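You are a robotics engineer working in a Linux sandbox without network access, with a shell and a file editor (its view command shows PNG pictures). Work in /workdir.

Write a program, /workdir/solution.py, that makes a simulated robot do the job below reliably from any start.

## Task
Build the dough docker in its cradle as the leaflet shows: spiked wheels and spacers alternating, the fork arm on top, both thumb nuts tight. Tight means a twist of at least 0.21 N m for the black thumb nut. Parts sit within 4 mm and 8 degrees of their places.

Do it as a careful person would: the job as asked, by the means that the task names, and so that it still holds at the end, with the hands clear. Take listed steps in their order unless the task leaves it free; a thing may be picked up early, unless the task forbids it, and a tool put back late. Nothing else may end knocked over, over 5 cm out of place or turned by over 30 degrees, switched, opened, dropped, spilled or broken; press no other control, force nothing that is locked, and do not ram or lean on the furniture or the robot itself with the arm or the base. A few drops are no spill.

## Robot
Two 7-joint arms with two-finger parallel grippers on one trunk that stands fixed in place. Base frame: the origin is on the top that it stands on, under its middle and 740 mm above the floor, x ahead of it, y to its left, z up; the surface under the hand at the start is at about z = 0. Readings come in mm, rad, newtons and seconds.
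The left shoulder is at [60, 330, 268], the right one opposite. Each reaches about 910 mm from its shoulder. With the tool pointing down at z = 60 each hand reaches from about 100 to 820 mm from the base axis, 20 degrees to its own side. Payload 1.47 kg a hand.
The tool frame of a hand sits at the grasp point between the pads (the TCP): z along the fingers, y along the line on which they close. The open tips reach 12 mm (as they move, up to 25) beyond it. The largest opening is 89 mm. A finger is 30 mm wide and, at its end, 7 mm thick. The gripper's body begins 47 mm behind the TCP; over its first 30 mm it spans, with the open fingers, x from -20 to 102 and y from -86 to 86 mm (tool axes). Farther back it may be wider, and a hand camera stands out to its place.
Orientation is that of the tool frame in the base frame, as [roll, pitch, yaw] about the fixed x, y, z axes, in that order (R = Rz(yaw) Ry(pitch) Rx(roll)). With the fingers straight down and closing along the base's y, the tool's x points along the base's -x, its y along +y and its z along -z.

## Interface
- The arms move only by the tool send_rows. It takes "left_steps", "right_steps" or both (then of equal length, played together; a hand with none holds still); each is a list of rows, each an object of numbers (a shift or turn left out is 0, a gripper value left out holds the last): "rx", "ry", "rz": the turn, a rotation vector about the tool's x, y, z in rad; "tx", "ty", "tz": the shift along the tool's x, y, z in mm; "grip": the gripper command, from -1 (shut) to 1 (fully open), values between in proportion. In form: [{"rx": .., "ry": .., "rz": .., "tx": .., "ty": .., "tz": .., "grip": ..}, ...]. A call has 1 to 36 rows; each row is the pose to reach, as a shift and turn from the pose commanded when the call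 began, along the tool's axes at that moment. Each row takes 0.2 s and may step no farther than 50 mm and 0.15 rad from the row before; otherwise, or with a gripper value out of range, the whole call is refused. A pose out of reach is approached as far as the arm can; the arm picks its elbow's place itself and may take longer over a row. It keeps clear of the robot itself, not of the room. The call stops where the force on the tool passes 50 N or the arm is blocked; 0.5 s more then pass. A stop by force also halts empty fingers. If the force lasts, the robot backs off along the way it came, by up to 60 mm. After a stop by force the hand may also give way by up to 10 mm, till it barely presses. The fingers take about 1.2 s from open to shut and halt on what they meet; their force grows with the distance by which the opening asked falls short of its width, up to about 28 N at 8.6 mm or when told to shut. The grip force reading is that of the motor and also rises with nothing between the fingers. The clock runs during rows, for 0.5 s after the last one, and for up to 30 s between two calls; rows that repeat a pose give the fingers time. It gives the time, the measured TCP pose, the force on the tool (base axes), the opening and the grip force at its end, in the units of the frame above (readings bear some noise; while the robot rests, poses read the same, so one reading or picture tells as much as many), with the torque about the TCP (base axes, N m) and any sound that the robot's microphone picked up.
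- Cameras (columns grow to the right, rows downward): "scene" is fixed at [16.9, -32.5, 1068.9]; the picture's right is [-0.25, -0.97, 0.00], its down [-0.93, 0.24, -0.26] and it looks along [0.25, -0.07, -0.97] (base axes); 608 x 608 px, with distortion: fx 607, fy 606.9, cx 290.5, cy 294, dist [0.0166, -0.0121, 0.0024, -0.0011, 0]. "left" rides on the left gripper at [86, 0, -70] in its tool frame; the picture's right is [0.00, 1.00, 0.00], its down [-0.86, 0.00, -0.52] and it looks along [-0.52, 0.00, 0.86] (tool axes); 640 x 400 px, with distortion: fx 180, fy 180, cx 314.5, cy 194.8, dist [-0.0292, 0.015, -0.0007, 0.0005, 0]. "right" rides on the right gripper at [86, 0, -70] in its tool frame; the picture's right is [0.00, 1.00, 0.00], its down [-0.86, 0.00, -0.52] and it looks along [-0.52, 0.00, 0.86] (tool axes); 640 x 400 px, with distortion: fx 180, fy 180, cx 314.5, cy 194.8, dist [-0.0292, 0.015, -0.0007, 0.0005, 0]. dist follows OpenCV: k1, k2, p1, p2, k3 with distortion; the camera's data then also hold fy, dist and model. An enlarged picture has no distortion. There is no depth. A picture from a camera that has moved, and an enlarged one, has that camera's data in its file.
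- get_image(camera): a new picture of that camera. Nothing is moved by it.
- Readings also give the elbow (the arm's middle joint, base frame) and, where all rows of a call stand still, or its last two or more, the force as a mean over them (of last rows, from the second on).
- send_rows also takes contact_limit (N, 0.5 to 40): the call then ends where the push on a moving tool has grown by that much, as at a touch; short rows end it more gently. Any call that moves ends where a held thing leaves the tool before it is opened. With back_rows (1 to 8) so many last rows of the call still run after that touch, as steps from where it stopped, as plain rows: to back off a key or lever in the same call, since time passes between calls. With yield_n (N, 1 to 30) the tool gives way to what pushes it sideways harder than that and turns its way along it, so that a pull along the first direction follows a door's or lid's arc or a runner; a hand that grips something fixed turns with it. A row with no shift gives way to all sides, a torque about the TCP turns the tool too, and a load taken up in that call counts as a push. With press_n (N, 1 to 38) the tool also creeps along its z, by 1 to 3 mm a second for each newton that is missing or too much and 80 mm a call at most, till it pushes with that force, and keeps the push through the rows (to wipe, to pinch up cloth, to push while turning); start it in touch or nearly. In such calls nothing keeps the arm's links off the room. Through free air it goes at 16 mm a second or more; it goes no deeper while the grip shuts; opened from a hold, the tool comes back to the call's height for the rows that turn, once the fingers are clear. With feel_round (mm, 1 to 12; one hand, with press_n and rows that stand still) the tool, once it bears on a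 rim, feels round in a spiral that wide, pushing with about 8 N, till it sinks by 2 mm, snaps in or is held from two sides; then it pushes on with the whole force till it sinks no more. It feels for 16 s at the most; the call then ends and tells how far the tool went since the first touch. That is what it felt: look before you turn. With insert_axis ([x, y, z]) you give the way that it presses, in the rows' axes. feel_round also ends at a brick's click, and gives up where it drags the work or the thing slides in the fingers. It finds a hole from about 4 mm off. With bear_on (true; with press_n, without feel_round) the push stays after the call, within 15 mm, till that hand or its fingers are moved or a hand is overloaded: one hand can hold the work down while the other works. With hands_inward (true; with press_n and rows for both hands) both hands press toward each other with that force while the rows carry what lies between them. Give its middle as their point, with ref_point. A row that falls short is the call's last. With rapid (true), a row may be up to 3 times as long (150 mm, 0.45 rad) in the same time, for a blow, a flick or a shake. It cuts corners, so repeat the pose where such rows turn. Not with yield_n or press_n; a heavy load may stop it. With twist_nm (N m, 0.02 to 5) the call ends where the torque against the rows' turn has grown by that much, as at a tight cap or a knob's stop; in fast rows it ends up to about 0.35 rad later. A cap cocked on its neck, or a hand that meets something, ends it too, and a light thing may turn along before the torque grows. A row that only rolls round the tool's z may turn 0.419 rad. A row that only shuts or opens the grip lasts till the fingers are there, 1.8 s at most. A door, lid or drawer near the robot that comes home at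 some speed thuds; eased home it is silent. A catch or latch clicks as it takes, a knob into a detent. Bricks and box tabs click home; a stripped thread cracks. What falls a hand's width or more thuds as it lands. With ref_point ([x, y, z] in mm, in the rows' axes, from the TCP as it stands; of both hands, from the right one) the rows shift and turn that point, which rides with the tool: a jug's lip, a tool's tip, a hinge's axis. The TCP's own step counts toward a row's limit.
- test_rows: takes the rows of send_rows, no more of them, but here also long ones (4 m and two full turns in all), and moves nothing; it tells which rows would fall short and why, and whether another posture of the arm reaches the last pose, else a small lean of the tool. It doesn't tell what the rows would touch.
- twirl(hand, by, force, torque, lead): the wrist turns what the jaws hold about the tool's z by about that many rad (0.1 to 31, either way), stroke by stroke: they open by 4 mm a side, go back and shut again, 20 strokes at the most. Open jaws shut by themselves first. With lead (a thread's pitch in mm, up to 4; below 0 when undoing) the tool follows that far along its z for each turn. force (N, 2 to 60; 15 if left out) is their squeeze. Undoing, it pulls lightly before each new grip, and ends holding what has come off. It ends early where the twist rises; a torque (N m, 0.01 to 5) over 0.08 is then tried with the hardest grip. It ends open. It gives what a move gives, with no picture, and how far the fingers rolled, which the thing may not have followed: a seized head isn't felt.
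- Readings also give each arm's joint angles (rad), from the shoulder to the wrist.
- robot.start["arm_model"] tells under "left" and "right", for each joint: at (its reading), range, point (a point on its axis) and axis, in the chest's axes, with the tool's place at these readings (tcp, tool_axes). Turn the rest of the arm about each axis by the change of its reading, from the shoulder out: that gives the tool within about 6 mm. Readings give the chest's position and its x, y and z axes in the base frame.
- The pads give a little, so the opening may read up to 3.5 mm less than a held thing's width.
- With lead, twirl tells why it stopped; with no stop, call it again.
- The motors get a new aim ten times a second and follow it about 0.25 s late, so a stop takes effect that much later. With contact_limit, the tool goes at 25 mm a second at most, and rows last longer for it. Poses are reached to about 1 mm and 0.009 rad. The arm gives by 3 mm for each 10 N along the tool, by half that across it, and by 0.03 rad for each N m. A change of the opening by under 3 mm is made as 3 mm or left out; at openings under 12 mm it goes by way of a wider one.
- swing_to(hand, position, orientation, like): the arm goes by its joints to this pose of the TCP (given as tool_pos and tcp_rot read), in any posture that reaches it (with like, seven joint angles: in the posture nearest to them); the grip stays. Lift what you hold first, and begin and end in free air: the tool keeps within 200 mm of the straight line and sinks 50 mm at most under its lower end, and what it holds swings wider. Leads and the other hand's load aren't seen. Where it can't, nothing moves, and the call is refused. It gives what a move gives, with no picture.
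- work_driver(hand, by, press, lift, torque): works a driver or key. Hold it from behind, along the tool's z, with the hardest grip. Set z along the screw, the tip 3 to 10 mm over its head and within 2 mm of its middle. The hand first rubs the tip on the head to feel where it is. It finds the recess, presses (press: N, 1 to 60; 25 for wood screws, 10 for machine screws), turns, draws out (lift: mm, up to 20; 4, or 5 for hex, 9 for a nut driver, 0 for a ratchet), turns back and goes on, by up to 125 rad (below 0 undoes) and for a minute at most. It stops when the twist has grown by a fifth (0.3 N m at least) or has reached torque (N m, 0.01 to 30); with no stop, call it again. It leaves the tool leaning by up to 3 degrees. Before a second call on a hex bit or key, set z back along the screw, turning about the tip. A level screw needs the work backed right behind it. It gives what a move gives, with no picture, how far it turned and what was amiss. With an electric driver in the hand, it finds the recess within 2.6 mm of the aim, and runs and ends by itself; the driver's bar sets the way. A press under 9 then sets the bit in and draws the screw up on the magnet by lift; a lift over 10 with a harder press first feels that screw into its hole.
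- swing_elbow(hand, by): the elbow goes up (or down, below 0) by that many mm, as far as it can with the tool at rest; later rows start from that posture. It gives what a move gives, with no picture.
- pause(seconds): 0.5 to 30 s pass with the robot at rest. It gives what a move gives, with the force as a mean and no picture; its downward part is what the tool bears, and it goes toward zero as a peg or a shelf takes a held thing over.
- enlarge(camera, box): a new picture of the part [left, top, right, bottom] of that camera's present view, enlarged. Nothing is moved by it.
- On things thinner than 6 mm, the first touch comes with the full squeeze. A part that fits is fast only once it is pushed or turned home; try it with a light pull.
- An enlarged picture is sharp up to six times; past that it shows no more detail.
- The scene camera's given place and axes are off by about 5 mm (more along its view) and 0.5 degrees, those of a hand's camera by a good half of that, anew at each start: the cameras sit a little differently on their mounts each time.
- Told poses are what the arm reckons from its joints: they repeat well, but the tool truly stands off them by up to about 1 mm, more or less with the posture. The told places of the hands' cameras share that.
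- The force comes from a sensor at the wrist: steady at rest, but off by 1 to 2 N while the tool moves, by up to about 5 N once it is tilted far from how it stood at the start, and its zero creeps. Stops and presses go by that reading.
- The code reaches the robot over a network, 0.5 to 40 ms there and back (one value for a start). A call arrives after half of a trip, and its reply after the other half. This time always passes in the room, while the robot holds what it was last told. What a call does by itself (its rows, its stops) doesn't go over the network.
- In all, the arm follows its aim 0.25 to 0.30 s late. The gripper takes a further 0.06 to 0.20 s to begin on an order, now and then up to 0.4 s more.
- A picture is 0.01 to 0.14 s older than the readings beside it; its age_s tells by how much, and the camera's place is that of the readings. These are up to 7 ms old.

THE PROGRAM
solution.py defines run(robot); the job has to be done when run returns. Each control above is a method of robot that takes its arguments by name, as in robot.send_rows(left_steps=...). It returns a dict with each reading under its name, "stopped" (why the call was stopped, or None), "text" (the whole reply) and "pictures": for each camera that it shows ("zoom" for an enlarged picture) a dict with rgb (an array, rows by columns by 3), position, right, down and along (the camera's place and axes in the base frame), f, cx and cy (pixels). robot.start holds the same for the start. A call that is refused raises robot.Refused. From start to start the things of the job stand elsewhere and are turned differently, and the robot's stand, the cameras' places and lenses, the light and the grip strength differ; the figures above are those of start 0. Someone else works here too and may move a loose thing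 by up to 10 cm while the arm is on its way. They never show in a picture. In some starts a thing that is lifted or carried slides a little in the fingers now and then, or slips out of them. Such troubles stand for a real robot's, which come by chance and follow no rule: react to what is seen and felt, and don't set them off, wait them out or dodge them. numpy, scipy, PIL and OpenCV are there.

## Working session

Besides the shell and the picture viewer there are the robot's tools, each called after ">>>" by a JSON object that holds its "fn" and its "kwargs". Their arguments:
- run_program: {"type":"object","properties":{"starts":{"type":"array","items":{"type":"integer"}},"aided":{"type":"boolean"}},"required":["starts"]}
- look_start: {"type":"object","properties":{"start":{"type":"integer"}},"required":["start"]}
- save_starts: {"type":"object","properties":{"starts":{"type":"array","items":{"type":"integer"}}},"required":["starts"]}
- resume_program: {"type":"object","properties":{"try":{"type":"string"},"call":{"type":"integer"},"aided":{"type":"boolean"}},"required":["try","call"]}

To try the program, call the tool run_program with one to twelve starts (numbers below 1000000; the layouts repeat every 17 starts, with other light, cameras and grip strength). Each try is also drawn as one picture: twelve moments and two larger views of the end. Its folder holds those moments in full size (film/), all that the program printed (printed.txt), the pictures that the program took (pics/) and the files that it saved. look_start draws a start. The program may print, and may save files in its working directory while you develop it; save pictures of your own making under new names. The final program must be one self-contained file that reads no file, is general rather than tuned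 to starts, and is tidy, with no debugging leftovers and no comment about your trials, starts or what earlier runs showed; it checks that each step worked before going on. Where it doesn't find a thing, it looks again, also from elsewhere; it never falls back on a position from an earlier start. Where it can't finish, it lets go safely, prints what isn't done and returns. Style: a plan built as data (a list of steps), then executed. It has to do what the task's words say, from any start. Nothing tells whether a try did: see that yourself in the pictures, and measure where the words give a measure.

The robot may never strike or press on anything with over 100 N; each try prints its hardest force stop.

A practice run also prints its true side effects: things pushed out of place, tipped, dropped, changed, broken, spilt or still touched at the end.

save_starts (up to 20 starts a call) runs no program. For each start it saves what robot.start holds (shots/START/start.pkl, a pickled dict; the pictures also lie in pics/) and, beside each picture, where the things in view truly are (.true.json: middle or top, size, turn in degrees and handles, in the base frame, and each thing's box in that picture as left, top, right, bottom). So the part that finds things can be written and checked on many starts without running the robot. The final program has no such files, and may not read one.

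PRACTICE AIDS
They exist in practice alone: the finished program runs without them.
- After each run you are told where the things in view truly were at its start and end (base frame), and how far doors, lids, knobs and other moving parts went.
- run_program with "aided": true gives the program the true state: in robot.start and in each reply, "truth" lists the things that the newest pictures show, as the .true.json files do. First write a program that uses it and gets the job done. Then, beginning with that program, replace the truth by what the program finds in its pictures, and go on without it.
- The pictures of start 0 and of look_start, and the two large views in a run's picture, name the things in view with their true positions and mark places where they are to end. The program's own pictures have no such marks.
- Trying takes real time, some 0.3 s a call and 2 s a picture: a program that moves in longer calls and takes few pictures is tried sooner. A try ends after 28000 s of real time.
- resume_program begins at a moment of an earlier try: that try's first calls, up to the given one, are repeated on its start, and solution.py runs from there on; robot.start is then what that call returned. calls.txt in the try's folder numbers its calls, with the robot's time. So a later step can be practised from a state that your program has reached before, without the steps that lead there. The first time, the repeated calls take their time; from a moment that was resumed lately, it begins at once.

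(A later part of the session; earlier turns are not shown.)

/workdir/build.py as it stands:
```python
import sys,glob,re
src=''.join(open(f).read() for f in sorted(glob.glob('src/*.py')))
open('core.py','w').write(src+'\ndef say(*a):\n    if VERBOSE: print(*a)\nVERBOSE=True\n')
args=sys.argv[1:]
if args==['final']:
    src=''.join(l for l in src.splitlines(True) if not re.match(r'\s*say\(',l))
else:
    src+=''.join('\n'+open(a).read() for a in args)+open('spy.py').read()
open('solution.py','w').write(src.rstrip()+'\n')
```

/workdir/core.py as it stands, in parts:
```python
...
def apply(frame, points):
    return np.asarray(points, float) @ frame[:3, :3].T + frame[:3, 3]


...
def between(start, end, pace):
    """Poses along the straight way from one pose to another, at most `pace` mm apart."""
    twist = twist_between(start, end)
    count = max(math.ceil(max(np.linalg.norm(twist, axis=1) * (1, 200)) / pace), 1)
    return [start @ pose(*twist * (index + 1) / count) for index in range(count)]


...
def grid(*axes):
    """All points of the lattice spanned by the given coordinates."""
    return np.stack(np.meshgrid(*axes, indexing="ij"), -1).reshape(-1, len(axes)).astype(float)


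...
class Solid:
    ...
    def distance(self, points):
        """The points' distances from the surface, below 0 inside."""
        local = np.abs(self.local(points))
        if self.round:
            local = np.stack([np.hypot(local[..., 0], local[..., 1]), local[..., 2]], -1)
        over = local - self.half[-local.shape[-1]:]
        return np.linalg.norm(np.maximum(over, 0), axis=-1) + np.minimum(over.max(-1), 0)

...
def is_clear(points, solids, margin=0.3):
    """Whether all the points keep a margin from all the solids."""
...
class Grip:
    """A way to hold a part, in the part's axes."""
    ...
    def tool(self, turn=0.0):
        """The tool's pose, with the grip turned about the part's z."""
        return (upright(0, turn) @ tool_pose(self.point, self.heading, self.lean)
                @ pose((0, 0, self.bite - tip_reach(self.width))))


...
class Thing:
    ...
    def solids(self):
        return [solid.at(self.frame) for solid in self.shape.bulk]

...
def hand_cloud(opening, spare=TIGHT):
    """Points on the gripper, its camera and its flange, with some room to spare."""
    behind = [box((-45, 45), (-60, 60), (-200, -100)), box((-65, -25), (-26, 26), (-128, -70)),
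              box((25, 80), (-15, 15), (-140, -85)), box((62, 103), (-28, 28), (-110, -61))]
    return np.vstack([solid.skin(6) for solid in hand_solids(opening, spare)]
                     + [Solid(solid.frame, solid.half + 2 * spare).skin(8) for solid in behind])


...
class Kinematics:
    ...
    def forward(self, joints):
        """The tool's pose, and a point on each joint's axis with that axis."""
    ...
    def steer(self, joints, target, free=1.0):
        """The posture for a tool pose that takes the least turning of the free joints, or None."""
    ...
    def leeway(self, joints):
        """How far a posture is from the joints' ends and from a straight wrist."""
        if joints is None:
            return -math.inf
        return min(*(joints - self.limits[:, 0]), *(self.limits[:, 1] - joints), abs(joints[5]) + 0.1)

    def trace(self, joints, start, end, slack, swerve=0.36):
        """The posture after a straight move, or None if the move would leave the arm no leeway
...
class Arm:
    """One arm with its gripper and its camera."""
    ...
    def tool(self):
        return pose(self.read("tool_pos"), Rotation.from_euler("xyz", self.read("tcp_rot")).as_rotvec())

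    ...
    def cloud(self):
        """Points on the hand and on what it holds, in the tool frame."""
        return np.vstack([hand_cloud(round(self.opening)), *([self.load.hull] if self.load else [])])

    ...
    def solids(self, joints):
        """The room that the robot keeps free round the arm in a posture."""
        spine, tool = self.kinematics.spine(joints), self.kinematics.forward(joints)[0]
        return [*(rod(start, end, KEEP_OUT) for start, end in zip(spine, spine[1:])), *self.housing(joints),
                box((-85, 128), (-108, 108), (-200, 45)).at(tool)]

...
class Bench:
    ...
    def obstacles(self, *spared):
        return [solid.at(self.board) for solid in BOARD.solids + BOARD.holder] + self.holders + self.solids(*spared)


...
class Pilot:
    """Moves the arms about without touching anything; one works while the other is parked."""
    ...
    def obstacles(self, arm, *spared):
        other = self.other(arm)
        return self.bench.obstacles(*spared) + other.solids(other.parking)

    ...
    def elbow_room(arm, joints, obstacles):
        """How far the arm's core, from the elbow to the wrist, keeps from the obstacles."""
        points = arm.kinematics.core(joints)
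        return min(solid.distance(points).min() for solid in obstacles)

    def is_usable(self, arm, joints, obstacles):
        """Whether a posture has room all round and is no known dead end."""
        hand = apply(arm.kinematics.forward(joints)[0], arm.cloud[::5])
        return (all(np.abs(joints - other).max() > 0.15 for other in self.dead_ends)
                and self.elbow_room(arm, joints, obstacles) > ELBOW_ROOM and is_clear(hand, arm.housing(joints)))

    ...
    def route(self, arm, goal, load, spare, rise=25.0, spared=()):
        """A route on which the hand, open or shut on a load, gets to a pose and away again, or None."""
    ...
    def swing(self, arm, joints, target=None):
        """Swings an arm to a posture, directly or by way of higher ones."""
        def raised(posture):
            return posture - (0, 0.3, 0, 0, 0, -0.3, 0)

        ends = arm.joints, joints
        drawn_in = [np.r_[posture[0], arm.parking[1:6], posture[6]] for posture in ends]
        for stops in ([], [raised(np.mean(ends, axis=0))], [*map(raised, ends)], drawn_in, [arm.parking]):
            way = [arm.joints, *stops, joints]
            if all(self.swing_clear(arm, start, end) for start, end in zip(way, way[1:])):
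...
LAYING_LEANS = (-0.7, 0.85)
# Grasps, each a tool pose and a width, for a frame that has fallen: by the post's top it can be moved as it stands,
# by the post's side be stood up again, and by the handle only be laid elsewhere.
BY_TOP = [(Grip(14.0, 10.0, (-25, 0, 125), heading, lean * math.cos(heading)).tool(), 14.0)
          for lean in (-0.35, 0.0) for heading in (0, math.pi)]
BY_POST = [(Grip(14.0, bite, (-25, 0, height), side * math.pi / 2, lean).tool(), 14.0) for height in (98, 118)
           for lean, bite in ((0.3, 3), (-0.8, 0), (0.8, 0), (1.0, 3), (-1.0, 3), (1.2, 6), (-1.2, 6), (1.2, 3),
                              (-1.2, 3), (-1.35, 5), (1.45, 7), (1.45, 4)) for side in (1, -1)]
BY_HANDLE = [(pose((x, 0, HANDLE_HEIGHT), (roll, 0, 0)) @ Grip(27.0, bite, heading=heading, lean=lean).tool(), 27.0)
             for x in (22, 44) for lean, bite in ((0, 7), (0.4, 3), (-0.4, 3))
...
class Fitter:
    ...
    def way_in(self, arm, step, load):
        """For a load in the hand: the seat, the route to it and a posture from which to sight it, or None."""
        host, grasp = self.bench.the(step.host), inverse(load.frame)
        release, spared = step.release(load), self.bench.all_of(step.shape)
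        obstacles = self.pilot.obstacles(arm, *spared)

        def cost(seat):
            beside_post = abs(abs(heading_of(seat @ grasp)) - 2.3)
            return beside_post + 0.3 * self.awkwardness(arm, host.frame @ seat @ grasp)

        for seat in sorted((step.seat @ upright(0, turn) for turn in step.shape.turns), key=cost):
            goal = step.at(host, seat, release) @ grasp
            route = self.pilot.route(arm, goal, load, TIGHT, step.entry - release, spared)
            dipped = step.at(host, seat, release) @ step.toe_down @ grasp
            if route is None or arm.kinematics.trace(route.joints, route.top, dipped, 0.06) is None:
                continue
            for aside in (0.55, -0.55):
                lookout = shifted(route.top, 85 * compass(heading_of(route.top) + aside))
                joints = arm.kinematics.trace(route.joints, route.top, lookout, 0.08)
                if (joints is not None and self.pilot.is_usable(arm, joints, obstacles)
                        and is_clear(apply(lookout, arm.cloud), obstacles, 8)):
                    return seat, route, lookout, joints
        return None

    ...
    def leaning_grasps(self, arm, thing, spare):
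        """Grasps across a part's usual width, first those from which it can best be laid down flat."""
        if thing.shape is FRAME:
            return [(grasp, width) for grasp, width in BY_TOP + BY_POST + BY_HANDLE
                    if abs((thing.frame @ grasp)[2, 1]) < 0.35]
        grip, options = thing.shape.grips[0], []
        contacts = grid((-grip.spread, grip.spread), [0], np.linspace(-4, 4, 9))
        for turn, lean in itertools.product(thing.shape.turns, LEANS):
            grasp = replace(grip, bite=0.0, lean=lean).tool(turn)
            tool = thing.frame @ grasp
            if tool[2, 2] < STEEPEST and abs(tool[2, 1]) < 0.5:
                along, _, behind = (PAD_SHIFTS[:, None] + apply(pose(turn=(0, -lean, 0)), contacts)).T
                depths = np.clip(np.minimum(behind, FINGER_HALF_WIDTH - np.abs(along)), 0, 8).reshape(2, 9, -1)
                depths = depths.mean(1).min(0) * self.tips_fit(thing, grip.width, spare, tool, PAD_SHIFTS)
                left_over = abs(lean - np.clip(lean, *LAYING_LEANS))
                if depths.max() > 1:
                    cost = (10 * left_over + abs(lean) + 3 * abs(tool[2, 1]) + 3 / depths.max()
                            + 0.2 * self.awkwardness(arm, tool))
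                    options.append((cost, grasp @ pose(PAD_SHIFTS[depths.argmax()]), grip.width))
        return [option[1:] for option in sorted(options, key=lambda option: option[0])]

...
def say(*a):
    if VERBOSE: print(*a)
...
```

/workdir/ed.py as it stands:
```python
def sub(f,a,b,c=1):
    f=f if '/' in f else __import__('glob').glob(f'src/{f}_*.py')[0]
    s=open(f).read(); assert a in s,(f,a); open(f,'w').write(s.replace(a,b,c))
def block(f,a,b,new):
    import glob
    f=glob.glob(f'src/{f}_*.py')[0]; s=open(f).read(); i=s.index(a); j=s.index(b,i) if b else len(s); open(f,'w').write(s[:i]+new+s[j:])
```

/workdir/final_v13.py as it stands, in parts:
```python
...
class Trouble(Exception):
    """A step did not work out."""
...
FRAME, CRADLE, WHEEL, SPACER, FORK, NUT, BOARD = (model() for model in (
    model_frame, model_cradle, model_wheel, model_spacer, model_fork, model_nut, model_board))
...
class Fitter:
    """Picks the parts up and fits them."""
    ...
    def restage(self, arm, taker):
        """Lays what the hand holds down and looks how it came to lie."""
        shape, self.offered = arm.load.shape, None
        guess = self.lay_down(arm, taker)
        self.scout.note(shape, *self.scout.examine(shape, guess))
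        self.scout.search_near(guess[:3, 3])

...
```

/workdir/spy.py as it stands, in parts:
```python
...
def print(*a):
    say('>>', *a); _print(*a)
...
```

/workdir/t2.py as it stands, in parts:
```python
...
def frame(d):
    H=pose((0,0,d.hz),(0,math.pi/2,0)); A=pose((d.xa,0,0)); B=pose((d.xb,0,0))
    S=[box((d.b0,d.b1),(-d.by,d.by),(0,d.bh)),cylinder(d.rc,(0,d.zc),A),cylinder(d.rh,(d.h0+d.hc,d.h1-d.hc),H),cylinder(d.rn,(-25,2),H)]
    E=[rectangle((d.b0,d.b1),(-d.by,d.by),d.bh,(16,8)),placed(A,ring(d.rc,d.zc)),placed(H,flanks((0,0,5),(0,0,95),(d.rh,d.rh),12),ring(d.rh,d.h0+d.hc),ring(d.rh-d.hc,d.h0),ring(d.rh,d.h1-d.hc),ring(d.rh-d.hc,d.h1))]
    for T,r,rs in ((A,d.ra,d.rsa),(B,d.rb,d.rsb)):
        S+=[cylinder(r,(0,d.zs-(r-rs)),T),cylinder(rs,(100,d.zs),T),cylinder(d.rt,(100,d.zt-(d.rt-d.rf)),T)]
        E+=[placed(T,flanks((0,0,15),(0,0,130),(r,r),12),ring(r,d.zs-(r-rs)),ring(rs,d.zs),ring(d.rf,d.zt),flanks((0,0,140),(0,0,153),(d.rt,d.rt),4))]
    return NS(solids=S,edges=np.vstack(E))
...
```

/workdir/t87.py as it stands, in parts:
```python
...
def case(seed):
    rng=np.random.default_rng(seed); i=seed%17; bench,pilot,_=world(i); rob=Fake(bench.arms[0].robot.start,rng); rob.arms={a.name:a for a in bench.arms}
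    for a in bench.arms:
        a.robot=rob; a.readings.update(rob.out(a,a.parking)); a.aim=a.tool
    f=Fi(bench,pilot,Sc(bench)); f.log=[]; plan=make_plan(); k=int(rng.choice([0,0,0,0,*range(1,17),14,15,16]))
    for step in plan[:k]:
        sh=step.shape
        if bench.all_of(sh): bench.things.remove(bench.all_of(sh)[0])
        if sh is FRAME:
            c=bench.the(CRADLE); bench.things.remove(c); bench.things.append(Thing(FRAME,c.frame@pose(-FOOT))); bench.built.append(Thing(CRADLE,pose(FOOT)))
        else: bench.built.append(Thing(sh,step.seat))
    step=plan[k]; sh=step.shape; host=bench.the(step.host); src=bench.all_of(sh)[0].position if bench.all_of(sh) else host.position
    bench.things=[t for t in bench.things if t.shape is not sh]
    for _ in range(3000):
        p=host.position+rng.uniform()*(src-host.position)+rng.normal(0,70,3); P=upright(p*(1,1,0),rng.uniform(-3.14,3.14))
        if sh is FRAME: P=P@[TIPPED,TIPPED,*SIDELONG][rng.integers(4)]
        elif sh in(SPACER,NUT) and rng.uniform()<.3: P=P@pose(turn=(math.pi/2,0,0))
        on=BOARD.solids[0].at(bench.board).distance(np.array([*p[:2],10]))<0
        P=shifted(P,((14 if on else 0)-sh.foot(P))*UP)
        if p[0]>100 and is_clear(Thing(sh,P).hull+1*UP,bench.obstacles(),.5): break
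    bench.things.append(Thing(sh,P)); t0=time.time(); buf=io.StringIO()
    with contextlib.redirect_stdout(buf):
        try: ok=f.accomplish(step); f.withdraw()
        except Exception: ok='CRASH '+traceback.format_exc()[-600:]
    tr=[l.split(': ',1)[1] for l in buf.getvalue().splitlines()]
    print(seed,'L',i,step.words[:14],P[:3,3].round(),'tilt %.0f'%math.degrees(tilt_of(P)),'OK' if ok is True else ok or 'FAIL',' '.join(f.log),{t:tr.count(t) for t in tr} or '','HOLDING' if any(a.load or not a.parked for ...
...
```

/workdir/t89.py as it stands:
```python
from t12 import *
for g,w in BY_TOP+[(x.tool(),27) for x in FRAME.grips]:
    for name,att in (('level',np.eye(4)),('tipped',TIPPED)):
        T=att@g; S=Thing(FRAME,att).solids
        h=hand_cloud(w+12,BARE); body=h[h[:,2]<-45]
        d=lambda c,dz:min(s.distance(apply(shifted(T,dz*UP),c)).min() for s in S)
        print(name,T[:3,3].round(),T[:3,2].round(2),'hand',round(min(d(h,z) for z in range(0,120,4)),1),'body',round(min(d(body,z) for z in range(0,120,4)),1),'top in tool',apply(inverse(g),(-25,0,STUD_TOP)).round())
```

```bash
cd /workdir && python3 - <<'EOF'
from ed import *
sub('i','''# Grasps, each a tool pose and a width, for a frame that has fallen: by the post's top it can be moved as it stands,
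# by the post's side be stood up again, and by the handle only be laid elsewhere.
BY_TOP = [(Grip(14.0, 10.0, (-25, 0, 125), heading, lean * math.cos(heading)).tool(), 14.0)
          for lean in (-0.35, 0.0) for heading in (0, math.pi)]
''','''# Grasps, each a tool pose and a width, for a frame that has fallen: by the post's side it can be stood up again,
# by the post's top be moved as it stands, and by the handle only be laid elsewhere.
''')
sub('i','''BY_HANDLE = [''','''BY_TOP = [(Grip(14.0, 10.0, (-25, 0, 125), heading, lean * math.cos(heading)).tool(), 14.0)
          for lean in (-0.35, -0.6, 0.0) for heading in (0, math.pi)]
BY_HANDLE = [''')
sub('i','BY_TOP + BY_POST + BY_HANDLE','BY_POST + BY_TOP + BY_HANDLE')
EOF
python3 build.py; OMP_NUM_THREADS=1 python3 t89.py | head -8; pkill -f "range(0,400,2)"; sed -i 's/k=int(rng.choice(\[0,0,0,0,\*range(1,17),14,15,16\]))/k=int(rng.choice([0,0,0,0,*range(1,17),14,15,16]))*(seed<1000)/' t87.py; (OMP_NUM_THREADS=1 timeout 900 python3 t87.py "[23,47,49,69,*range(1000,1200)]" > f87c.txt 2>&1 &) ; cat e9.py; sleep 200; cat f87c.txt | cut -c1-200
```

```text
level [-30.   0. 139.] [ 0.34  0.   -0.94] hand 6.0 body 24.0 top in tool [-10.   0. -13.]
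tipped [ -9.   0. 131.] [-0.17  0.   -0.99] hand 6.0 body 24.0 top in tool [-10.   0. -13.]
level [-30.   0. 139.] [ 0.34 -0.   -0.94] hand 6.0 body 24.0 top in tool [ 10.   0. -13.]
tipped [ -9.   0. 131.] [-0.17 -0.   -0.99] hand 6.0 body 24.0 top in tool [ 10.   0. -13.]
level [-33.   0. 137.] [ 0.56  0.   -0.83] hand 6.0 body 8.2 top in tool [-17.   0.  -9.]
tipped [-12.   0. 131.] [ 0.08  0.   -1.  ] hand 6.0 body 8.2 top in tool [-17.   0.  -9.]
level [-33.   0. 137.] [ 0.56 -0.   -0.83] hand 6.0 body 8.2 top in tool [17.  0. -9.]
tipped [-12.   0. 131.] [ 0.08 -0.   -1.  ] hand 6.0 body 8.2 top in tool [17.  0. -9.]

# ======== dev fixture: lets go of the load in mid-carry
_DROP = dict(left=0, rng=None)
_travel, _insert, _accomplish = Pilot.travel, Fitter.insert, Fitter.accomplish
def _dropping_travel(self, arm, joints, target, way_out=UP):
    if not (arm.load and _DROP.pop('now', 0)):
        return _travel(self, arm, joints, target, way_out)
    rng = _DROP['rng']; u = float(np.clip(rng.uniform(-0.15, 1.15), 0, 1)); self.park(self.other(arm))
    with contextlib.suppress(NoWay):
        if u > 0.02: self.swing(arm, arm.joints + u * (joints - arm.joints))
    way = arm.kinematics.forward(arm.joints + 0.02 * (joints - arm.joints))[0][:3, 3] - arm.tool[:3, 3]
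    way = unit(way * (1, 1, 0) + 1e-6) if u < 1 else compass(heading_of(arm.tool) + math.pi)
    speed = rng.uniform(3, 28)
    if not arm.can_reach(shifted(arm.aim, way * speed * 4)): speed = 0
    step = (way * speed) @ arm.aim[:3, :3]; shape = arm.load.shape; arm.load = None
    say('DROP', shape.name, 'u %.2f speed %.0f' % (u, speed * 5), arm.tool[:3, 3])
    arm.send([dict(tx=step[0] * k, ty=step[1] * k, tz=step[2] * k, **({'grip': 1.0} if k > 1 else {})) for k in (1, 2, 3, 4)], None)
    arm.send([{'grip': -1.0}], None)
    raise Trouble(f"the {shape.name} slipped out of the fingers (dev)")
def _dropping_insert(self, arm, step):
    if _DROP['left'] > 0:
        _DROP['left'] -= 1; _DROP['now'] = 1
    try: return _insert(self, arm, step)
    finally: _DROP.pop('now', 0)
def _dropping_accomplish(self, step):
    if _DROP['rng'] is None:
        _DROP['rng'] = np.random.default_rng(int(self.bench.arms[0].lens['rgb'].astype(np.int64).sum()) + SEED)
    _DROP['left'] = DROPS.get(step.shape.name, 0)
    return _accomplish(self, step)
Pilot.travel, Fitter.insert, Fitter.accomplish = _dropping_travel, _dropping_insert, _dropping_accomplish
SEED = 1; DROPS = {'frame': 1}; ATTEMPTS = 4
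_plan = make_plan
def make_plan(): return _plan()[:1]
23 L 6 frame in the c [ 405. -390.    9.] tilt 30 OK pickr lay pickr   8s
47 L 13 frame in the c [ 435. -304.    9.] tilt 30 OK pickr lay pickr   10s
49 L 15 frame in the c [ 324. -141.    9.] tilt 30 OK pickr lay pickr   9s
69 L 1 frame in the c [ 553. -436.   -5.] tilt 30 OK pickr lay pickr   9s
1000 L 14 frame in the c [ 296. -148.    9.] tilt 30 OK pickr lay pickr   10s
1001 L 15 frame in the c [ 255. -254.    9.] tilt 30 OK pickr   4s
1002 L 16 frame in the c [ 342. -411.    9.] tilt 30 OK pickr lay pickr {'the right arm cannot follow a straight line there.': 1}  7s
1003 L 0 frame in the c [ 302. -482.    9.] tilt 30 OK pickr   4s
1004 L 1 frame in the c [ 387. -361.    9.] tilt 30 OK pickr   5s
1005 L 2 frame in the c [ 557. -276.    9.] tilt 30 OK pickr   5s
1006 L 3 frame in the c [ 327. -341.   27.] tilt 90 OK pickr lay pickr   9s
1007 L 4 frame in the c [ 451. -377.    9.] tilt 30 OK pickr   3s
1008 L 5 frame in the c [ 592. -344.   -5.] tilt 30 OK pickr   2s
1009 L 6 frame in the c [ 511. -589.   -5.] tilt 30 OK pickr lay pickr   8s
1010 L 7 frame in the c [ 511. -354.    9.] tilt 30 OK pickr   3s
1011 L 8 frame in the c [ 204. -275.    9.] tilt 30 OK pickr   4s
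1012 L 9 frame in the c [ 345. -245.   27.] tilt 90 OK pickr lay pickr   9s
1013 L 10 frame in the c [452. -88.   9.] tilt 30 OK pickr   4s
1014 L 11 frame in the c [ 445. -210.    9.] tilt 30 OK pickr   5s
1015 L 12 frame in the c [ 227. -325.    9.] tilt 30 OK pickr   6s
1016 L 13 frame in the c [ 259. -326.    9.] tilt 30 OK pickr   5s
1017 L 14 frame in the c [ 214. -151.    9.] tilt 30 OK pickr   3s
1018 L 15 frame in the c [ 445. -267.    9.] tilt 30 OK pickr   5s
1019 L 16 frame in the c [ 391. -674.    9.] tilt 30 OK pickr {'the right arm cannot follow a straight line there.': 1}  5s
1020 L 0 frame in the c [ 458. -348.    9.] tilt 30 OK pickr   4s
1021 L 1 frame in the c [ 583. -317.   -5.] tilt 30 OK pickr lay pickr   9s
1022 L 2 frame in the c [ 557. -403.   -5.] tilt 30 OK pickr   3s
1023 L 3 frame in the c [ 409. -285.   27.] tilt 90 OK pickr lay pickr   8s
1024 L 4 frame in the c [ 245. -323.    9.] tilt 30 OK pickr   4s
1025 L 5 frame in the c [ 240. -256.    9.] tilt 30 OK pickr lay pickr   12s
1026 L 6 frame in the c [ 345. -507.    9.] tilt 30 OK pickr   4s
1027 L 7 frame in the c [ 304. -497.    9.] tilt 30 OK pickr   5s
```

```bash
cd /workdir && python3 - <<'EOF'
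from ed import *
sub('i','for lean in (-0.35, -0.6, 0.0)','for lean in (-0.35, 0.0)')
EOF
cat > t90.py <<'EOF'
from t87 import *
import t87
np.set_printoptions(precision=2,suppress=True,linewidth=200)
cr=Arm.can_reach
def can(s,target):
    r=cr(s,target)
    if not r:
        print('refused in',[f.name for f in traceback.extract_stack()[-7:-1]],s.aim[:3,3],target[:3,3],file=sys.stderr); j=s.joints; print('  ',j,file=sys.stderr)
        for t in between(s.aim,target,35):
            n=s.kinematics.steer(j,t); print('  ',n,round(s.kinematics.leeway(n),2),file=sys.stderr)
            if n is None: break
            j=n
    return r
Arm.can_reach=can
tv=Pilot.travel
def travel(s,arm,j,*a): print('travel',j,file=sys.stderr); return tv(s,arm,j,*a)
Pilot.travel=travel
for seed in eval(sys.argv[1]): case(seed)
EOF
OMP_NUM_THREADS=1 python3 t90.py "[1002,1019]" 2>&1 | cut -c1-220;  grep -v " OK [a-z ]*  *[0-9]*s$" f87b.txt f87c.txt | cut -c1-250; cat f87?.txt | wc -l
```

```text
travel [ 0.13 -1.05 -0.38  2.72 -0.32  1.28 -0.04]
travel [-0.79 -0.29  0.    2.3  -0.14  1.02  0.85]
travel [-0.56 -0.51  0.    2.64 -1.03  0.81  1.68]
travel [ 2.25 -0.37 -1.86  1.75 -0.22  1.56 -2.63]
refused in ['<module>', 'case', 'accomplish', 'perform', 'insert', 'line'] [ 492.01 -222.94  256.58] [ 416.62 -262.21  256.58]
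   [ 2.24 -0.37 -1.86  1.75 -0.22  1.56 -2.63]
   [ 2.02 -0.22 -1.74  1.87 -0.11  1.52 -2.73] 0.32
   [ 1.28 -0.09 -1.08  1.98  0.    1.5  -2.86] 0.2
   [ 1.27 -0.27 -1.02  2.07 -0.13  1.5  -2.75] 0.31
travel [ 1.93 -0.36 -1.72  1.82 -0.26  1.57 -2.79]
1002 L 16 frame in the c [ 342. -411.    9.] tilt 30 OK pickr lay pickr {'the right arm cannot follow a straight line there.': 1}  11s
travel [-0.12 -0.75 -0.82  2.74 -1.33  0.35  0.92]
travel [ 2.25 -0.37 -1.86  1.75 -0.22  1.56 -2.63]
refused in ['<module>', 'case', 'accomplish', 'perform', 'insert', 'line'] [ 492.02 -222.96  256.58] [ 416.63 -262.23  256.58]
   [ 2.24 -0.38 -1.85  1.75 -0.23  1.56 -2.62]
   [ 2.01 -0.24 -1.72  1.87 -0.12  1.52 -2.72] 0.33
   [ 1.38 -0.11 -1.17  1.98 -0.02  1.5  -2.84] 0.22
   [ 1.35 -0.31 -1.08  2.07 -0.16  1.51 -2.71] 0.35
travel [ 1.93 -0.36 -1.72  1.82 -0.26  1.57 -2.79]
1019 L 16 frame in the c [ 391. -674.    9.] tilt 30 OK pickr {'the right arm cannot follow a straight line there.': 1}  6s
f87b.txt:23 L 6 frame in the c [ 405. -390.    9.] tilt 30 FAIL  {'neither hand can get hold of the frame.': 1, 'the frame is not to be seen.': 5}  5s
f87b.txt:47 L 13 frame in the c [ 435. -304.    9.] tilt 30 FAIL  {'neither hand can get hold of the frame.': 1, 'the frame is not to be seen.': 5}  14s
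f87b.txt:49 L 15 frame in the c [ 324. -141.    9.] tilt 30 FAIL  {'neither hand can get hold of the frame.': 1, 'the frame is not to be seen.': 5}  8s
f87b.txt:69 L 1 frame in the c [ 553. -436.   -5.] tilt 30 FAIL  {'neither hand can get hold of the frame.': 1, 'the frame is not to be seen.': 5}  8s
f87b.txt:79 L 11 frame in the c [ 423. -183.    9.] tilt 30 OK pickr {'the right arm has no clear way there.': 1} HOLDING 3s
f87b.txt:97 L 12 frame in the c [ 314. -276.    9.] tilt 30 FAIL  {'neither hand can get hold of the frame.': 1, 'the frame is not to be seen.': 5}  14s
f87c.txt:1002 L 16 frame in the c [ 342. -411.    9.] tilt 30 OK pickr lay pickr {'the right arm cannot follow a straight line there.': 1}  7s
f87c.txt:1019 L 16 frame in the c [ 391. -674.    9.] tilt 30 OK pickr {'the right arm cannot follow a straight line there.': 1}  5s
f87c.txt:1031 L 11 frame in the c [ 321. -178.    9.] tilt 30 OK pickr lay pickr {'the right arm has no clear way there.': 1} HOLDING 16s
133
```

```bash
cd /workdir && cat > t91.py <<'EOF'
from t87 import *
np.set_printoptions(precision=2,suppress=True,linewidth=200)
sw=Pilot.swing
def swing(s,arm,joints,target=None):
    try: sw(s,arm,joints,target)
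    except NoWay:
        P=lambda *a:print(*a,file=sys.stderr)
        P('NOWAY',arm.name,arm.joints,'->',joints,arm.tool[:3,3],arm.tool[:3,2],arm.opening)
        other=s.other(arm); obs=s.bench.obstacles()+other.solids(other.joints); hand,cloud=hand_cloud(round(arm.opening))[::5],arm.cloud[::3]
        for j in np.linspace(arm.joints,joints,12):
            T=arm.kinematics.forward(j)[0]; d=[o.distance(apply(T,cloud)).min() for o in obs]; k=int(np.argmin(d))
            P('  ',T[:3,3],'z',apply(T,hand)[:,2].min().round(),'d',round(d[k],1),obs[k].frame[:3,3],obs[k].half,'elbow',round(s.elbow_room(arm,j,obs)))
        raise
Pilot.swing=swing
for seed in eval(sys.argv[1]): case(seed)
EOF
OMP_NUM_THREADS=1 python3 t91.py "[79]" 2>&1 | cut -c1-220
```

```text
NOWAY right [ 2.63  0.45 -2.13  2.15  0.42  1.37 -2.97] -> [-0.7  -0.85  0.    2.25  0.    1.74  0.  ] [355.71 -79.94 253.71] [-0.11 -0.02 -0.99] 39.0
   [355.71 -79.94 253.71] z 228.0 d 135.9 [411.24 -53.57  90.5 ] [7.5  2.35 7.  ] elbow 136
   [ 370.66 -129.7   210.83] z 181.0 d 91.3 [416.67 -87.84  90.5 ] [7.5  2.35 7.  ] elbow 160
   [ 374.02 -173.15  185.69] z 152.0 d 91.2 [416.67 -87.84  90.5 ] [7.5  2.35 7.  ] elbow 186
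   [ 372.94 -209.89  177.99] z 142.0 d 111.4 [416.67 -87.84  90.5 ] [7.5  2.35 7.  ] elbow 165
   [ 371.62 -243.44  185.85] z 148.0 d 133.4 [ 415. -206.   19.] [11.8 11.8  4.5] elbow 161
   [ 370.11 -278.17  206.22] z 168.0 d 143.3 [ 361. -360.   29.] [45. 13.  3.] elbow 171
   [ 365.29 -316.45  235.35] z 197.0 d 157.4 [937.5  28.  714. ] [ 267.5 1300.   800. ] elbow 181
   [ 353.18 -357.38  269.3 ] z 232.0 d 126.7 [ 305.  -804.5  714. ] [900.  167.5 800. ] elbow 139
   [ 331.31 -397.25  304.37] z 269.0 d 87.8 [ 305.  -804.5  714. ] [900.  167.5 800. ] elbow 115
   [ 300.11 -431.21  337.4 ] z 305.0 d 76.9 [ 305.  -804.5  714. ] [900.  167.5 800. ] elbow 115
   [ 262.86 -455.42  366.01] z 337.0 d 74.8 [ 305.  -804.5  714. ] [900.  167.5 800. ] elbow 133
   [ 224.5  -468.46  388.68] z 365.0 d 76.6 [ 305.  -804.5  714. ] [900.  167.5 800. ] elbow 142
79 L 11 frame in the c [ 423. -183.    9.] tilt 30 OK pickr {'the right arm has no clear way there.': 1} HOLDING 7s
```

```bash
cd /workdir && python3 - <<'EOF'
from ed import *
sub('g','''        def raised(posture):
            return posture - (0, 0.3, 0, 0, 0, -0.3, 0)

        ends = arm.joints, joints
        drawn_in = [np.r_[posture[0], arm.parking[1:6], posture[6]] for posture in ends]
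        for stops in ([], [raised(np.mean(ends, axis=0))], [*map(raised, ends)], drawn_in, [arm.parking]):
''','''        def raised(posture, shoulder=0.3, elbow=0.0):
            return posture + (0, -shoulder, 0, -elbow, 0, shoulder + elbow, 0)

        ends = arm.joints, joints
        middle = np.mean(ends, axis=0)
        drawn_in = [np.r_[posture[0], arm.parking[1:6], posture[6]] for posture in ends]
        detours = [[raised(middle, *bends)] for bends in grid((0.3, 0.0, 0.6), (0.3, 0.6))]
        for stops in ([], [raised(middle)], [*map(raised, ends)], drawn_in, [arm.parking], *detours):
''')
sub('i','''                if (joints is not None and self.pilot.is_usable(arm, joints, obstacles)
                        and is_clear(apply(lookout, arm.cloud), obstacles, 8)):
''','''                if (joints is not None and arm.kinematics.trace(joints, lookout, route.top, 0.06, 0.45) is not None
                        and self.pilot.is_usable(arm, joints, obstacles)
                        and is_clear(apply(lookout, arm.cloud), obstacles, 8)):
''')
EOF
python3 build.py; OMP_NUM_THREADS=1 python3 t91.py "[79,1031,1002,1019]" 2>&1 | cut -c1-220; grep -v " OK [a-z ]*  *[0-9]*s$" f87b.txt f87c.txt | cut -c1-250 | tail -n +10; cat f87?.txt | wc -l
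```

```text
79 L 11 frame in the c [ 423. -183.    9.] tilt 30 OK pickr   8s
1031 L 11 frame in the c [ 321. -178.    9.] tilt 30 OK pickr lay pickr   16s
1002 L 16 frame in the c [ 342. -411.    9.] tilt 30 OK pickr lay pickr   10s
1019 L 16 frame in the c [ 391. -674.    9.] tilt 30 OK pickr   7s
f87c.txt:1019 L 16 frame in the c [ 391. -674.    9.] tilt 30 OK pickr {'the right arm cannot follow a straight line there.': 1}  5s
f87c.txt:1031 L 11 frame in the c [ 321. -178.    9.] tilt 30 OK pickr lay pickr {'the right arm has no clear way there.': 1} HOLDING 16s
f87c.txt:1036 L 16 frame in the c [ 355. -378.    9.] tilt 30 OK pickr lay pickr {'the right arm cannot follow a straight line there.': 1}  9s
152
```

```bash
cd /workdir && pkill -f t87.py; cat > e13.py <<'EOF'

# ======== dev fixture: the frame is stood on the board and must then be moved by the post's top
_S = {}
_insert, _square, _aside = Fitter.insert, Fitter.square_grasps, Fitter.move_aside
FRAME.grips = [FRAME.grips[i] for i in (1, 0, 2, 3)]
def _ins(self, arm, step):
    if not _S:
        _S['hide'] = 1
        k = int(self.bench.arms[0].lens['rgb'].astype(np.int64).sum()) % 4; say('BY_TOP first', k)
        BY_TOP[:] = BY_TOP[k:] + BY_TOP[:k]
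        self.restage(arm, arm); raise Trouble('laid down (dev)')
    return _insert(self, arm, step)
def _sq(self, *a): return [] if _S.get('hide') else _square(self, *a)
def _as(self, *a):
    _S['hide'] = 0; return _aside(self, *a)
Fitter.insert, Fitter.square_grasps, Fitter.move_aside = _ins, _sq, _as
ATTEMPTS = 4
_plan = make_plan
def make_plan(): return _plan()[:1]
EOF
python3 build.py e13.py
```

```text
(no output)
```

>>> {"fn": "run_program", "kwargs": {"starts": [2,6,13,15]}}

```text
start 2: the program ran to its end; ended at 457 s after 190 calls; force stops 0; side effects: none; picture: runs/050_start2/film.png
truly, at the start (base frame, mm): docker cradle middle [338.0, -102.0, 56.0], turned -113.0 degrees; docker frame middle [470.0, -365.0, 95.0], turned -90.0 degrees; spiked wheel middle [455.0, 120.0, 31.0], turned -90.0 degrees; spacer middle [488.0, -24.0, 19.0], turned 39.0 degrees; spiked wheel middle [455.0, 208.0, 31.0], turned -90.0 degrees; spacer middle [347.0, -434.0, 19.0], turned 180.0 degrees; spiked wheel middle [455.0, 296.0, 31.0], turned -90.0 degrees; spacer middle [325.0, -323.0, 19.0], turned -31.0 degrees; spiked wheel middle [365.0, 120.0, 31.0], turned -90.0 degrees; spacer middle [222.0, -339.0, 19.0], turned 160.0 degrees; spiked wheel middle [365.0, 208.0, 31.0], turned -90.0 degrees; spacer middle [247.0, -456.0, 19.0], turned -166.0 degrees; spiked wheel middle [365.0, 296.0, 31.0], turned -90.0 degrees; spacer middle [276.0, -290.0, 19.0], turned 78.0 degrees; spiked wheel middle [275.0, 120.0, 31.0], turned -90.0 degrees; fork arm middle [411.0, -360.0, 29.0], turned -90.0 degrees
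truly, at the end (base frame, mm): docker cradle middle [338.0, -102.0, 56.0], turned -113.0 degrees; docker frame middle [329.0, -121.0, 100.0], turned -113.0 degrees; spiked wheel middle [455.0, 120.0, 31.0], turned -90.0 degrees; spacer middle [488.0, -24.0, 19.0], turned 39.0 degrees; spiked wheel middle [455.0, 208.0, 31.0], turned -90.0 degrees; spacer middle [347.0, -434.0, 19.0], turned 180.0 degrees; spiked wheel middle [455.0, 296.0, 31.0], turned -90.0 degrees; spacer middle [325.0, -323.0, 19.0], turned -31.0 degrees; spiked wheel middle [365.0, 120.0, 31.0], turned -90.0 degrees; spacer middle [222.0, -339.0, 19.0], turned 160.0 degrees; spiked wheel middle [365.0, 208.0, 31.0], turned -90.0 degrees; spacer middle [247.0, -456.0, 19.0], turned -166.0 degrees; spiked wheel middle [365.0, 296.0, 31.0], turned -90.0 degrees; spacer middle [276.0, -290.0, 19.0], turned 78.0 degrees; spiked wheel middle [275.0, 120.0, 31.0], turned -90.0 degrees; fork arm middle [411.0, -360.0, 29.0], turned -90.0 degrees
Trouble with the frame in the cradle: laid down (dev).
The dough docker is built.

start 6: the program ran to its end; ended at 510 s after 198 calls; force stops 0; side effects: none; picture: runs/050_start6/film.png
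truly, at the start (base frame, mm): docker cradle middle [352.0, -287.0, 56.0], turned 77.0 degrees; docker frame middle [420.0, -565.0, 95.0], turned -90.0 degrees; spiked wheel middle [405.0, -80.0, 31.0], turned -90.0 degrees; spacer middle [464.0, -414.0, 19.0], turned -42.0 degrees; spiked wheel middle [405.0, 8.0, 31.0], turned -90.0 degrees; spacer middle [291.0, -642.0, 19.0], turned 127.0 degrees; spiked wheel middle [405.0, 96.0, 31.0], turned -90.0 degrees; spacer middle [279.0, -536.0, 19.0], turned -77.0 degrees; spiked wheel middle [315.0, -80.0, 31.0], turned -90.0 degrees; spacer middle [164.0, -495.0, 19.0], turned -153.0 degrees; spiked wheel middle [315.0, 8.0, 31.0], turned -90.0 degrees; spacer middle [192.0, -424.0, 19.0], turned 158.0 degrees; spiked wheel middle [315.0, 96.0, 31.0], turned -90.0 degrees; spacer middle [257.0, -490.0, 19.0], turned 118.0 degrees; spiked wheel middle [225.0, -80.0, 31.0], turned -90.0 degrees; fork arm middle [361.0, -560.0, 29.0], turned -90.0 degrees
truly, at the end (base frame, mm): docker cradle middle [352.0, -287.0, 56.0], turned 77.0 degrees; docker frame middle [355.0, -268.0, 100.0], turned 77.0 degrees; spiked wheel middle [405.0, -80.0, 31.0], turned -90.0 degrees; spacer middle [464.0, -414.0, 19.0], turned -42.0 degrees; spiked wheel middle [405.0, 8.0, 31.0], turned -90.0 degrees; spacer middle [291.0, -642.0, 19.0], turned 127.0 degrees; spiked wheel middle [405.0, 96.0, 31.0], turned -90.0 degrees; spacer middle [279.0, -536.0, 19.0], turned -77.0 degrees; spiked wheel middle [315.0, -80.0, 31.0], turned -90.0 degrees; spacer middle [164.0, -495.0, 19.0], turned -153.0 degrees; spiked wheel middle [315.0, 8.0, 31.0], turned -90.0 degrees; spacer middle [192.0, -424.0, 19.0], turned 158.0 degrees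; spiked wheel middle [315.0, 96.0, 31.0], turned -90.0 degrees; spacer middle [257.0, -490.0, 19.0], turned 117.0 degrees; spiked wheel middle [225.0, -80.0, 31.0], turned -90.0 degrees; fork arm middle [361.0, -560.0, 29.0], turned -90.0 degrees
Trouble with the frame in the cradle: laid down (dev).
The dough docker is built.

start 13: the program ran to its end; ended at 512 s after 201 calls; force stops 0; side effects: none; picture: runs/050_start13/film.png
truly, at the start (base frame, mm): docker cradle middle [296.0, -193.0, 56.0], turned 140.0 degrees; docker frame middle [420.0, -465.0, 95.0], turned -90.0 degrees; spiked wheel middle [405.0, 20.0, 31.0], turned -90.0 degrees; spacer middle [300.0, -370.0, 19.0], turned -90.0 degrees; spiked wheel middle [405.0, 108.0, 31.0], turned -90.0 degrees; spacer middle [289.0, -568.0, 19.0], turned 118.0 degrees; spiked wheel middle [405.0, 196.0, 31.0], turned -90.0 degrees; spacer middle [308.0, -428.0, 19.0], turned -148.0 degrees; spiked wheel middle [315.0, 20.0, 31.0], turned -90.0 degrees; spacer middle [171.0, -552.0, 19.0], turned -111.0 degrees; spiked wheel middle [315.0, 108.0, 31.0], turned -90.0 degrees; spacer middle [150.0, -478.0, 19.0], turned -130.0 degrees; spiked wheel middle [315.0, 196.0, 31.0], turned -90.0 degrees; spacer middle [193.0, -420.0, 19.0], turned -55.0 degrees; spiked wheel middle [225.0, 20.0, 31.0], turned -90.0 degrees; fork arm middle [361.0, -460.0, 29.0], turned -90.0 degrees
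truly, at the end (base frame, mm): docker cradle middle [296.0, -193.0, 56.0], turned 140.0 degrees; docker frame middle [281.0, -179.0, 100.0], turned 140.0 degrees; spiked wheel middle [405.0, 20.0, 31.0], turned -90.0 degrees; spacer middle [300.0, -370.0, 19.0], turned -90.0 degrees; spiked wheel middle [405.0, 108.0, 31.0], turned -90.0 degrees; spacer middle [289.0, -568.0, 19.0], turned 118.0 degrees; spiked wheel middle [405.0, 196.0, 31.0], turned -90.0 degrees; spacer middle [308.0, -428.0, 19.0], turned -149.0 degrees; spiked wheel middle [315.0, 20.0, 31.0], turned -90.0 degrees; spacer middle [171.0, -552.0, 19.0], turned -111.0 degrees; spiked wheel middle [315.0, 108.0, 31.0], turned -90.0 degrees; spacer middle [150.0, -478.0, 19.0], turned -130.0 degrees; spiked wheel middle [315.0, 196.0, 31.0], turned -90.0 degrees; spacer middle [193.0, -420.0, 19.0], turned -55.0 degrees; spiked wheel middle [225.0, 20.0, 31.0], turned -90.0 degrees; fork arm middle [361.0, -460.0, 29.0], turned -90.0 degrees
Trouble with the frame in the cradle: laid down (dev).
The dough docker is built.

start 15: the program ran to its end; ended at 504 s after 196 calls; force stops 0; side effects: none; picture: runs/050_start15/film.png
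truly, at the start (base frame, mm): docker cradle middle [424.0, -171.0, 56.0], turned 23.0 degrees; docker frame middle [470.0, -415.0, 95.0], turned -90.0 degrees; spiked wheel middle [455.0, 70.0, 31.0], turned -90.0 degrees; spacer middle [330.0, -40.0, 19.0], turned -94.0 degrees; spiked wheel middle [455.0, 158.0, 31.0], turned -90.0 degrees; spacer middle [350.0, -382.0, 19.0], turned -90.0 degrees; spiked wheel middle [455.0, 246.0, 31.0], turned -90.0 degrees; spacer middle [345.0, -485.0, 19.0], turned 125.0 degrees; spiked wheel middle [365.0, 70.0, 31.0], turned -90.0 degrees; spacer middle [230.0, -432.0, 19.0], turned 31.0 degrees; spiked wheel middle [365.0, 158.0, 31.0], turned -90.0 degrees; spacer middle [269.0, -500.0, 19.0], turned 156.0 degrees; spiked wheel middle [365.0, 246.0, 31.0], turned -90.0 degrees; spacer middle [288.0, -444.0, 19.0], turned -90.0 degrees; spiked wheel middle [275.0, 70.0, 31.0], turned -90.0 degrees; fork arm middle [411.0, -410.0, 29.0], turned -90.0 degrees
truly, at the end (base frame, mm): docker cradle middle [424.0, -171.0, 56.0], turned 23.0 degrees; docker frame middle [442.0, -163.0, 100.0], turned 23.0 degrees; spiked wheel middle [455.0, 70.0, 31.0], turned -90.0 degrees; spacer middle [330.0, -40.0, 19.0], turned -94.0 degrees; spiked wheel middle [455.0, 158.0, 31.0], turned -90.0 degrees; spacer middle [350.0, -382.0, 19.0], turned -90.0 degrees; spiked wheel middle [455.0, 246.0, 31.0], turned -90.0 degrees; spacer middle [345.0, -485.0, 19.0], turned 125.0 degrees; spiked wheel middle [365.0, 70.0, 31.0], turned -90.0 degrees; spacer middle [230.0, -432.0, 19.0], turned 31.0 degrees; spiked wheel middle [365.0, 158.0, 31.0], turned -90.0 degrees; spacer middle [269.0, -500.0, 19.0], turned 156.0 degrees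; spiked wheel middle [365.0, 246.0, 31.0], turned -90.0 degrees; spacer middle [288.0, -444.0, 19.0], turned -90.0 degrees; spiked wheel middle [275.0, 70.0, 31.0], turned -90.0 degrees; fork arm middle [411.0, -410.0, 29.0], turned -90.0 degrees
Trouble with the frame in the cradle: laid down (dev).
The dough docker is built.
```

```bash
cd /workdir; (OMP_NUM_THREADS=1 timeout 780 python3 t87.py "range(100,999,2)" > f87a.txt 2>&1 &) ; (OMP_NUM_THREADS=1 timeout 780 python3 t87.py "range(101,999,2)" > f87b.txt 2>&1 &); for s in 2 6 13 15; do echo == $s; grep -c leant runs/050_start$s/trace.txt; sed -n '/^PICK/,$p' runs/050_start$s/trace.txt | grep -E "^(PICK|LAY|held|EXAMINE|CHECK|BY_TOP|>>)|heard|thud" | cut -c1-170; done
```

```text
== 2
0
PICK right frame [ 470.2 -365.4   18. ] heading -90 tilt 17 [-15.41   0.    88.69] 27.0
BY_TOP first 0
LAY [434.57 -78.59   9.05] tilt 30 yaw -90 [ 0.12 -0.26  0.    2.4   0.94  1.11 -1.94]
held 0.85 [-14.7   -0.12  89.4 ] by [0.41 0.36 0.31] [-0.11  0.07  0.05]
EXAMINE frame 0.84 [435.3  -79.08   8.6 ] yaw -90.0 tilt 29.7
>> Trouble with the frame in the cradle: laid down (dev).
PICK right frame [435.3  -79.08   8.6 ] heading -90 tilt 10 [ 19.38   0.   140.96] 14.0
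LAY [440.22 -85.47   9.05] tilt 30 yaw -120 [ 0.48 -0.31  0.    2.32  0.11  0.99 -0.62]
held 0.85 [ 18.86  -0.18 140.73] by [-0.34  0.16 -0.03] [-0.09 -0.06 -0.34]
EXAMINE frame 0.86 [441.05 -85.42   8.99] yaw -120.0 tilt 29.6
PICK right frame [441.05 -85.42   8.99] heading -120 tilt 47 [-15.41   0.    88.69] 27.0
held 0.7 [-15.84  -0.32  88.69] by [-0.24 -0.17 -0.16] [0.27 0.9  0.22]
held 0.81 [-15.83   0.36  88.3 ] by [ 0.01  0.68 -0.39] [-0.57 -0.61 -0.25]
CHECK frame in the cradle 0.78 [ 0.61 -0.39  0.09] [-0.25 -0.22  0.09]
>> The dough docker is built.
== 6
0
PICK right frame [ 420.05 -565.02   18.  ] heading -90 tilt 17 [-15.41   0.    88.69] 27.0
BY_TOP first 1
LAY [218.29  73.01   9.05] tilt 30 yaw -60 [ 0.72 -0.37  0.    2.5   0.95  1.07 -1.89]
held 0.79 [-20.73   0.92  92.08] by [-5.15  0.63  3.35] [-0.79 -2.7   0.02]
EXAMINE frame 0.77 [218.87  73.19   8.95] yaw -59.5 tilt 29.8
>> Trouble with the frame in the cradle: laid down (dev).
PICK left frame [218.87  73.19   8.95] heading 121 tilt 10 [-19.38  -0.   140.96] 14.0
LAY [243.94  79.91   9.05] tilt 30 yaw -90 [ 1.06 -0.32  0.    2.26 -0.08  1.34 -0.48]
held 0.75 [-18.25  -0.76 139.97] by [ 1.1  -0.74 -0.56] [0.25 0.48 0.16]
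EXAMINE frame 0.81 [243.46  80.18   8.49] yaw -89.6 tilt 29.6
PICK left frame [243.46  80.18   8.49] heading -90 tilt 47 [-15.41   0.    88.69] 27.0
held 0.68 [-15.62  -0.94  87.28] by [-0.15 -1.48 -1.41] [0.29 0.07 0.21]
held 0.76 [-15.81  -1.16  84.49] by [-0.19 -0.22 -2.79] [ 0.42 -0.23  0.19]
held 0.75 [-16.82  -1.39  83.61] by [-1.01 -0.23 -0.88] [ 0.07 -1.11 -0.07]
CHECK frame in the cradle 0.75 [-0.16  0.75 -0.02] [0.37 0.27 0.02]
>> The dough docker is built.
== 13
0
PICK right frame [ 419.33 -465.99   18.  ] heading -90 tilt 17 [-15.41   0.    88.69] 27.0
BY_TOP first 1
LAY [279.64  52.17   9.05] tilt 30 yaw -60 [ 0.55 -0.24  0.    2.37  0.91  1.18 -1.98]
held 0.79 [-13.99  -0.29  88.52] by [ 1.43 -0.19 -0.31] [-0.2   0.41  0.15]
EXAMINE frame 0.74 [278.77  51.49   8.91] yaw -60.3 tilt 29.8
>> Trouble with the frame in the cradle: laid down (dev).
PICK left frame [278.77  51.49   8.91] heading 120 tilt 10 [-19.38  -0.   140.96] 14.0
LAY [265.38  89.08   9.05] tilt 30 yaw -90 [ 1.   -0.3   0.    2.25 -0.09  1.34 -0.54]
held 0.78 [-18.66  -0.9  140.86] by [ 0.93 -0.87  0.07] [0.06 0.66 0.11]
EXAMINE frame 0.83 [265.2   89.44   8.86] yaw -89.7 tilt 29.6
PICK left frame [265.2   89.44   8.86] heading -90 tilt 47 [-15.41   0.    88.69] 27.0
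held 0.73 [-14.07  -0.24  90.64] by [ 1.26 -0.15  2.32] [ 0.5  -0.3   0.19]
held 0.73 [-13.69  -0.32  89.7 ] by [ 0.38 -0.07 -0.93] [0.11 0.96 0.  ]
CHECK frame in the cradle 0.79 [ 0.36 -0.13  0.07] [0.16 0.01 0.1 ]
>> The dough docker is built.
== 15
0
PICK right frame [ 470.15 -414.47   18.  ] heading -90 tilt 17 [-15.41   0.    88.69] 27.0
BY_TOP first 1
LAY [247.6  104.39   9.05] tilt 30 yaw -60 [ 0.73 -0.22  0.    2.37  0.97  1.05 -1.89]
held 0.85 [-15.23   0.05  89.18] by [0.3  0.09 0.3 ] [-0.42  0.09  0.06]
EXAMINE frame 0.82 [247.68 105.16   9.85] yaw -60.2 tilt 29.8
>> Trouble with the frame in the cradle: laid down (dev).
PICK left frame [247.68 105.16   9.85] heading 120 tilt 10 [-19.38  -0.   140.96] 14.0
LAY [228.83  85.61   9.05] tilt 30 yaw -30 [ 0.87 -0.34  0.    2.28  0.06  1.36  0.33]
held 0.74 [-16.93   0.15 142.18] by [ 2.48 -0.05  1.17] [0.14 1.54 0.2 ]
EXAMINE frame 0.77 [229.34  85.1    8.76] yaw -30.0 tilt 29.7
PICK left frame [229.34  85.1    8.76] heading -30 tilt 47 [-15.41   0.    88.69] 27.0
held 0.73 [-15.13   0.69  89.8 ] by [0.32 0.95 0.93] [-0.31  0.68 -0.26]
held 0.76 [-14.67   0.88  86.9 ] by [ 0.47  0.19 -2.9 ] [-0.06 -0.02 -0.05]
CHECK frame in the cradle 0.79 [-0.69 -0.26  0.04] [ 0.04  0.06 -0.33]
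>> The dough docker is built.
```

```bash
cd /workdir && sleep 420; grep -v " OK [a-z ]*  *[0-9]*s$" f87a.txt f87b.txt | cut -c1-250; cat f87a.txt f87b.txt | wc -l
```

```text
f87a.txt:106 L 4 spiked wheel 5 [541. -90.   5.] tilt 0 FAIL  {'neither hand can get hold of the spiked wheel.': 1, 'the spiked wheel is not to be seen.': 5}  61s
f87a.txt:114 L 12 frame in the c [ 323. -255.    9.] tilt 30 FAIL  {'neither hand can get hold of the frame.': 1, 'the frame is not to be seen.': 5}  14s
f87b.txt:105 L 3 spiked wheel 2 [593.  52.   5.] tilt 0 FAIL  {'neither hand can get hold of the spiked wheel.': 1, 'the spiked wheel is not to be seen.': 5}  67s
f87b.txt:107 L 5 frame in the c [ 188. -284.    9.] tilt 30 FAIL  {'neither hand can get hold of the frame.': 1, 'the frame is not to be seen.': 5}  13s
75
```

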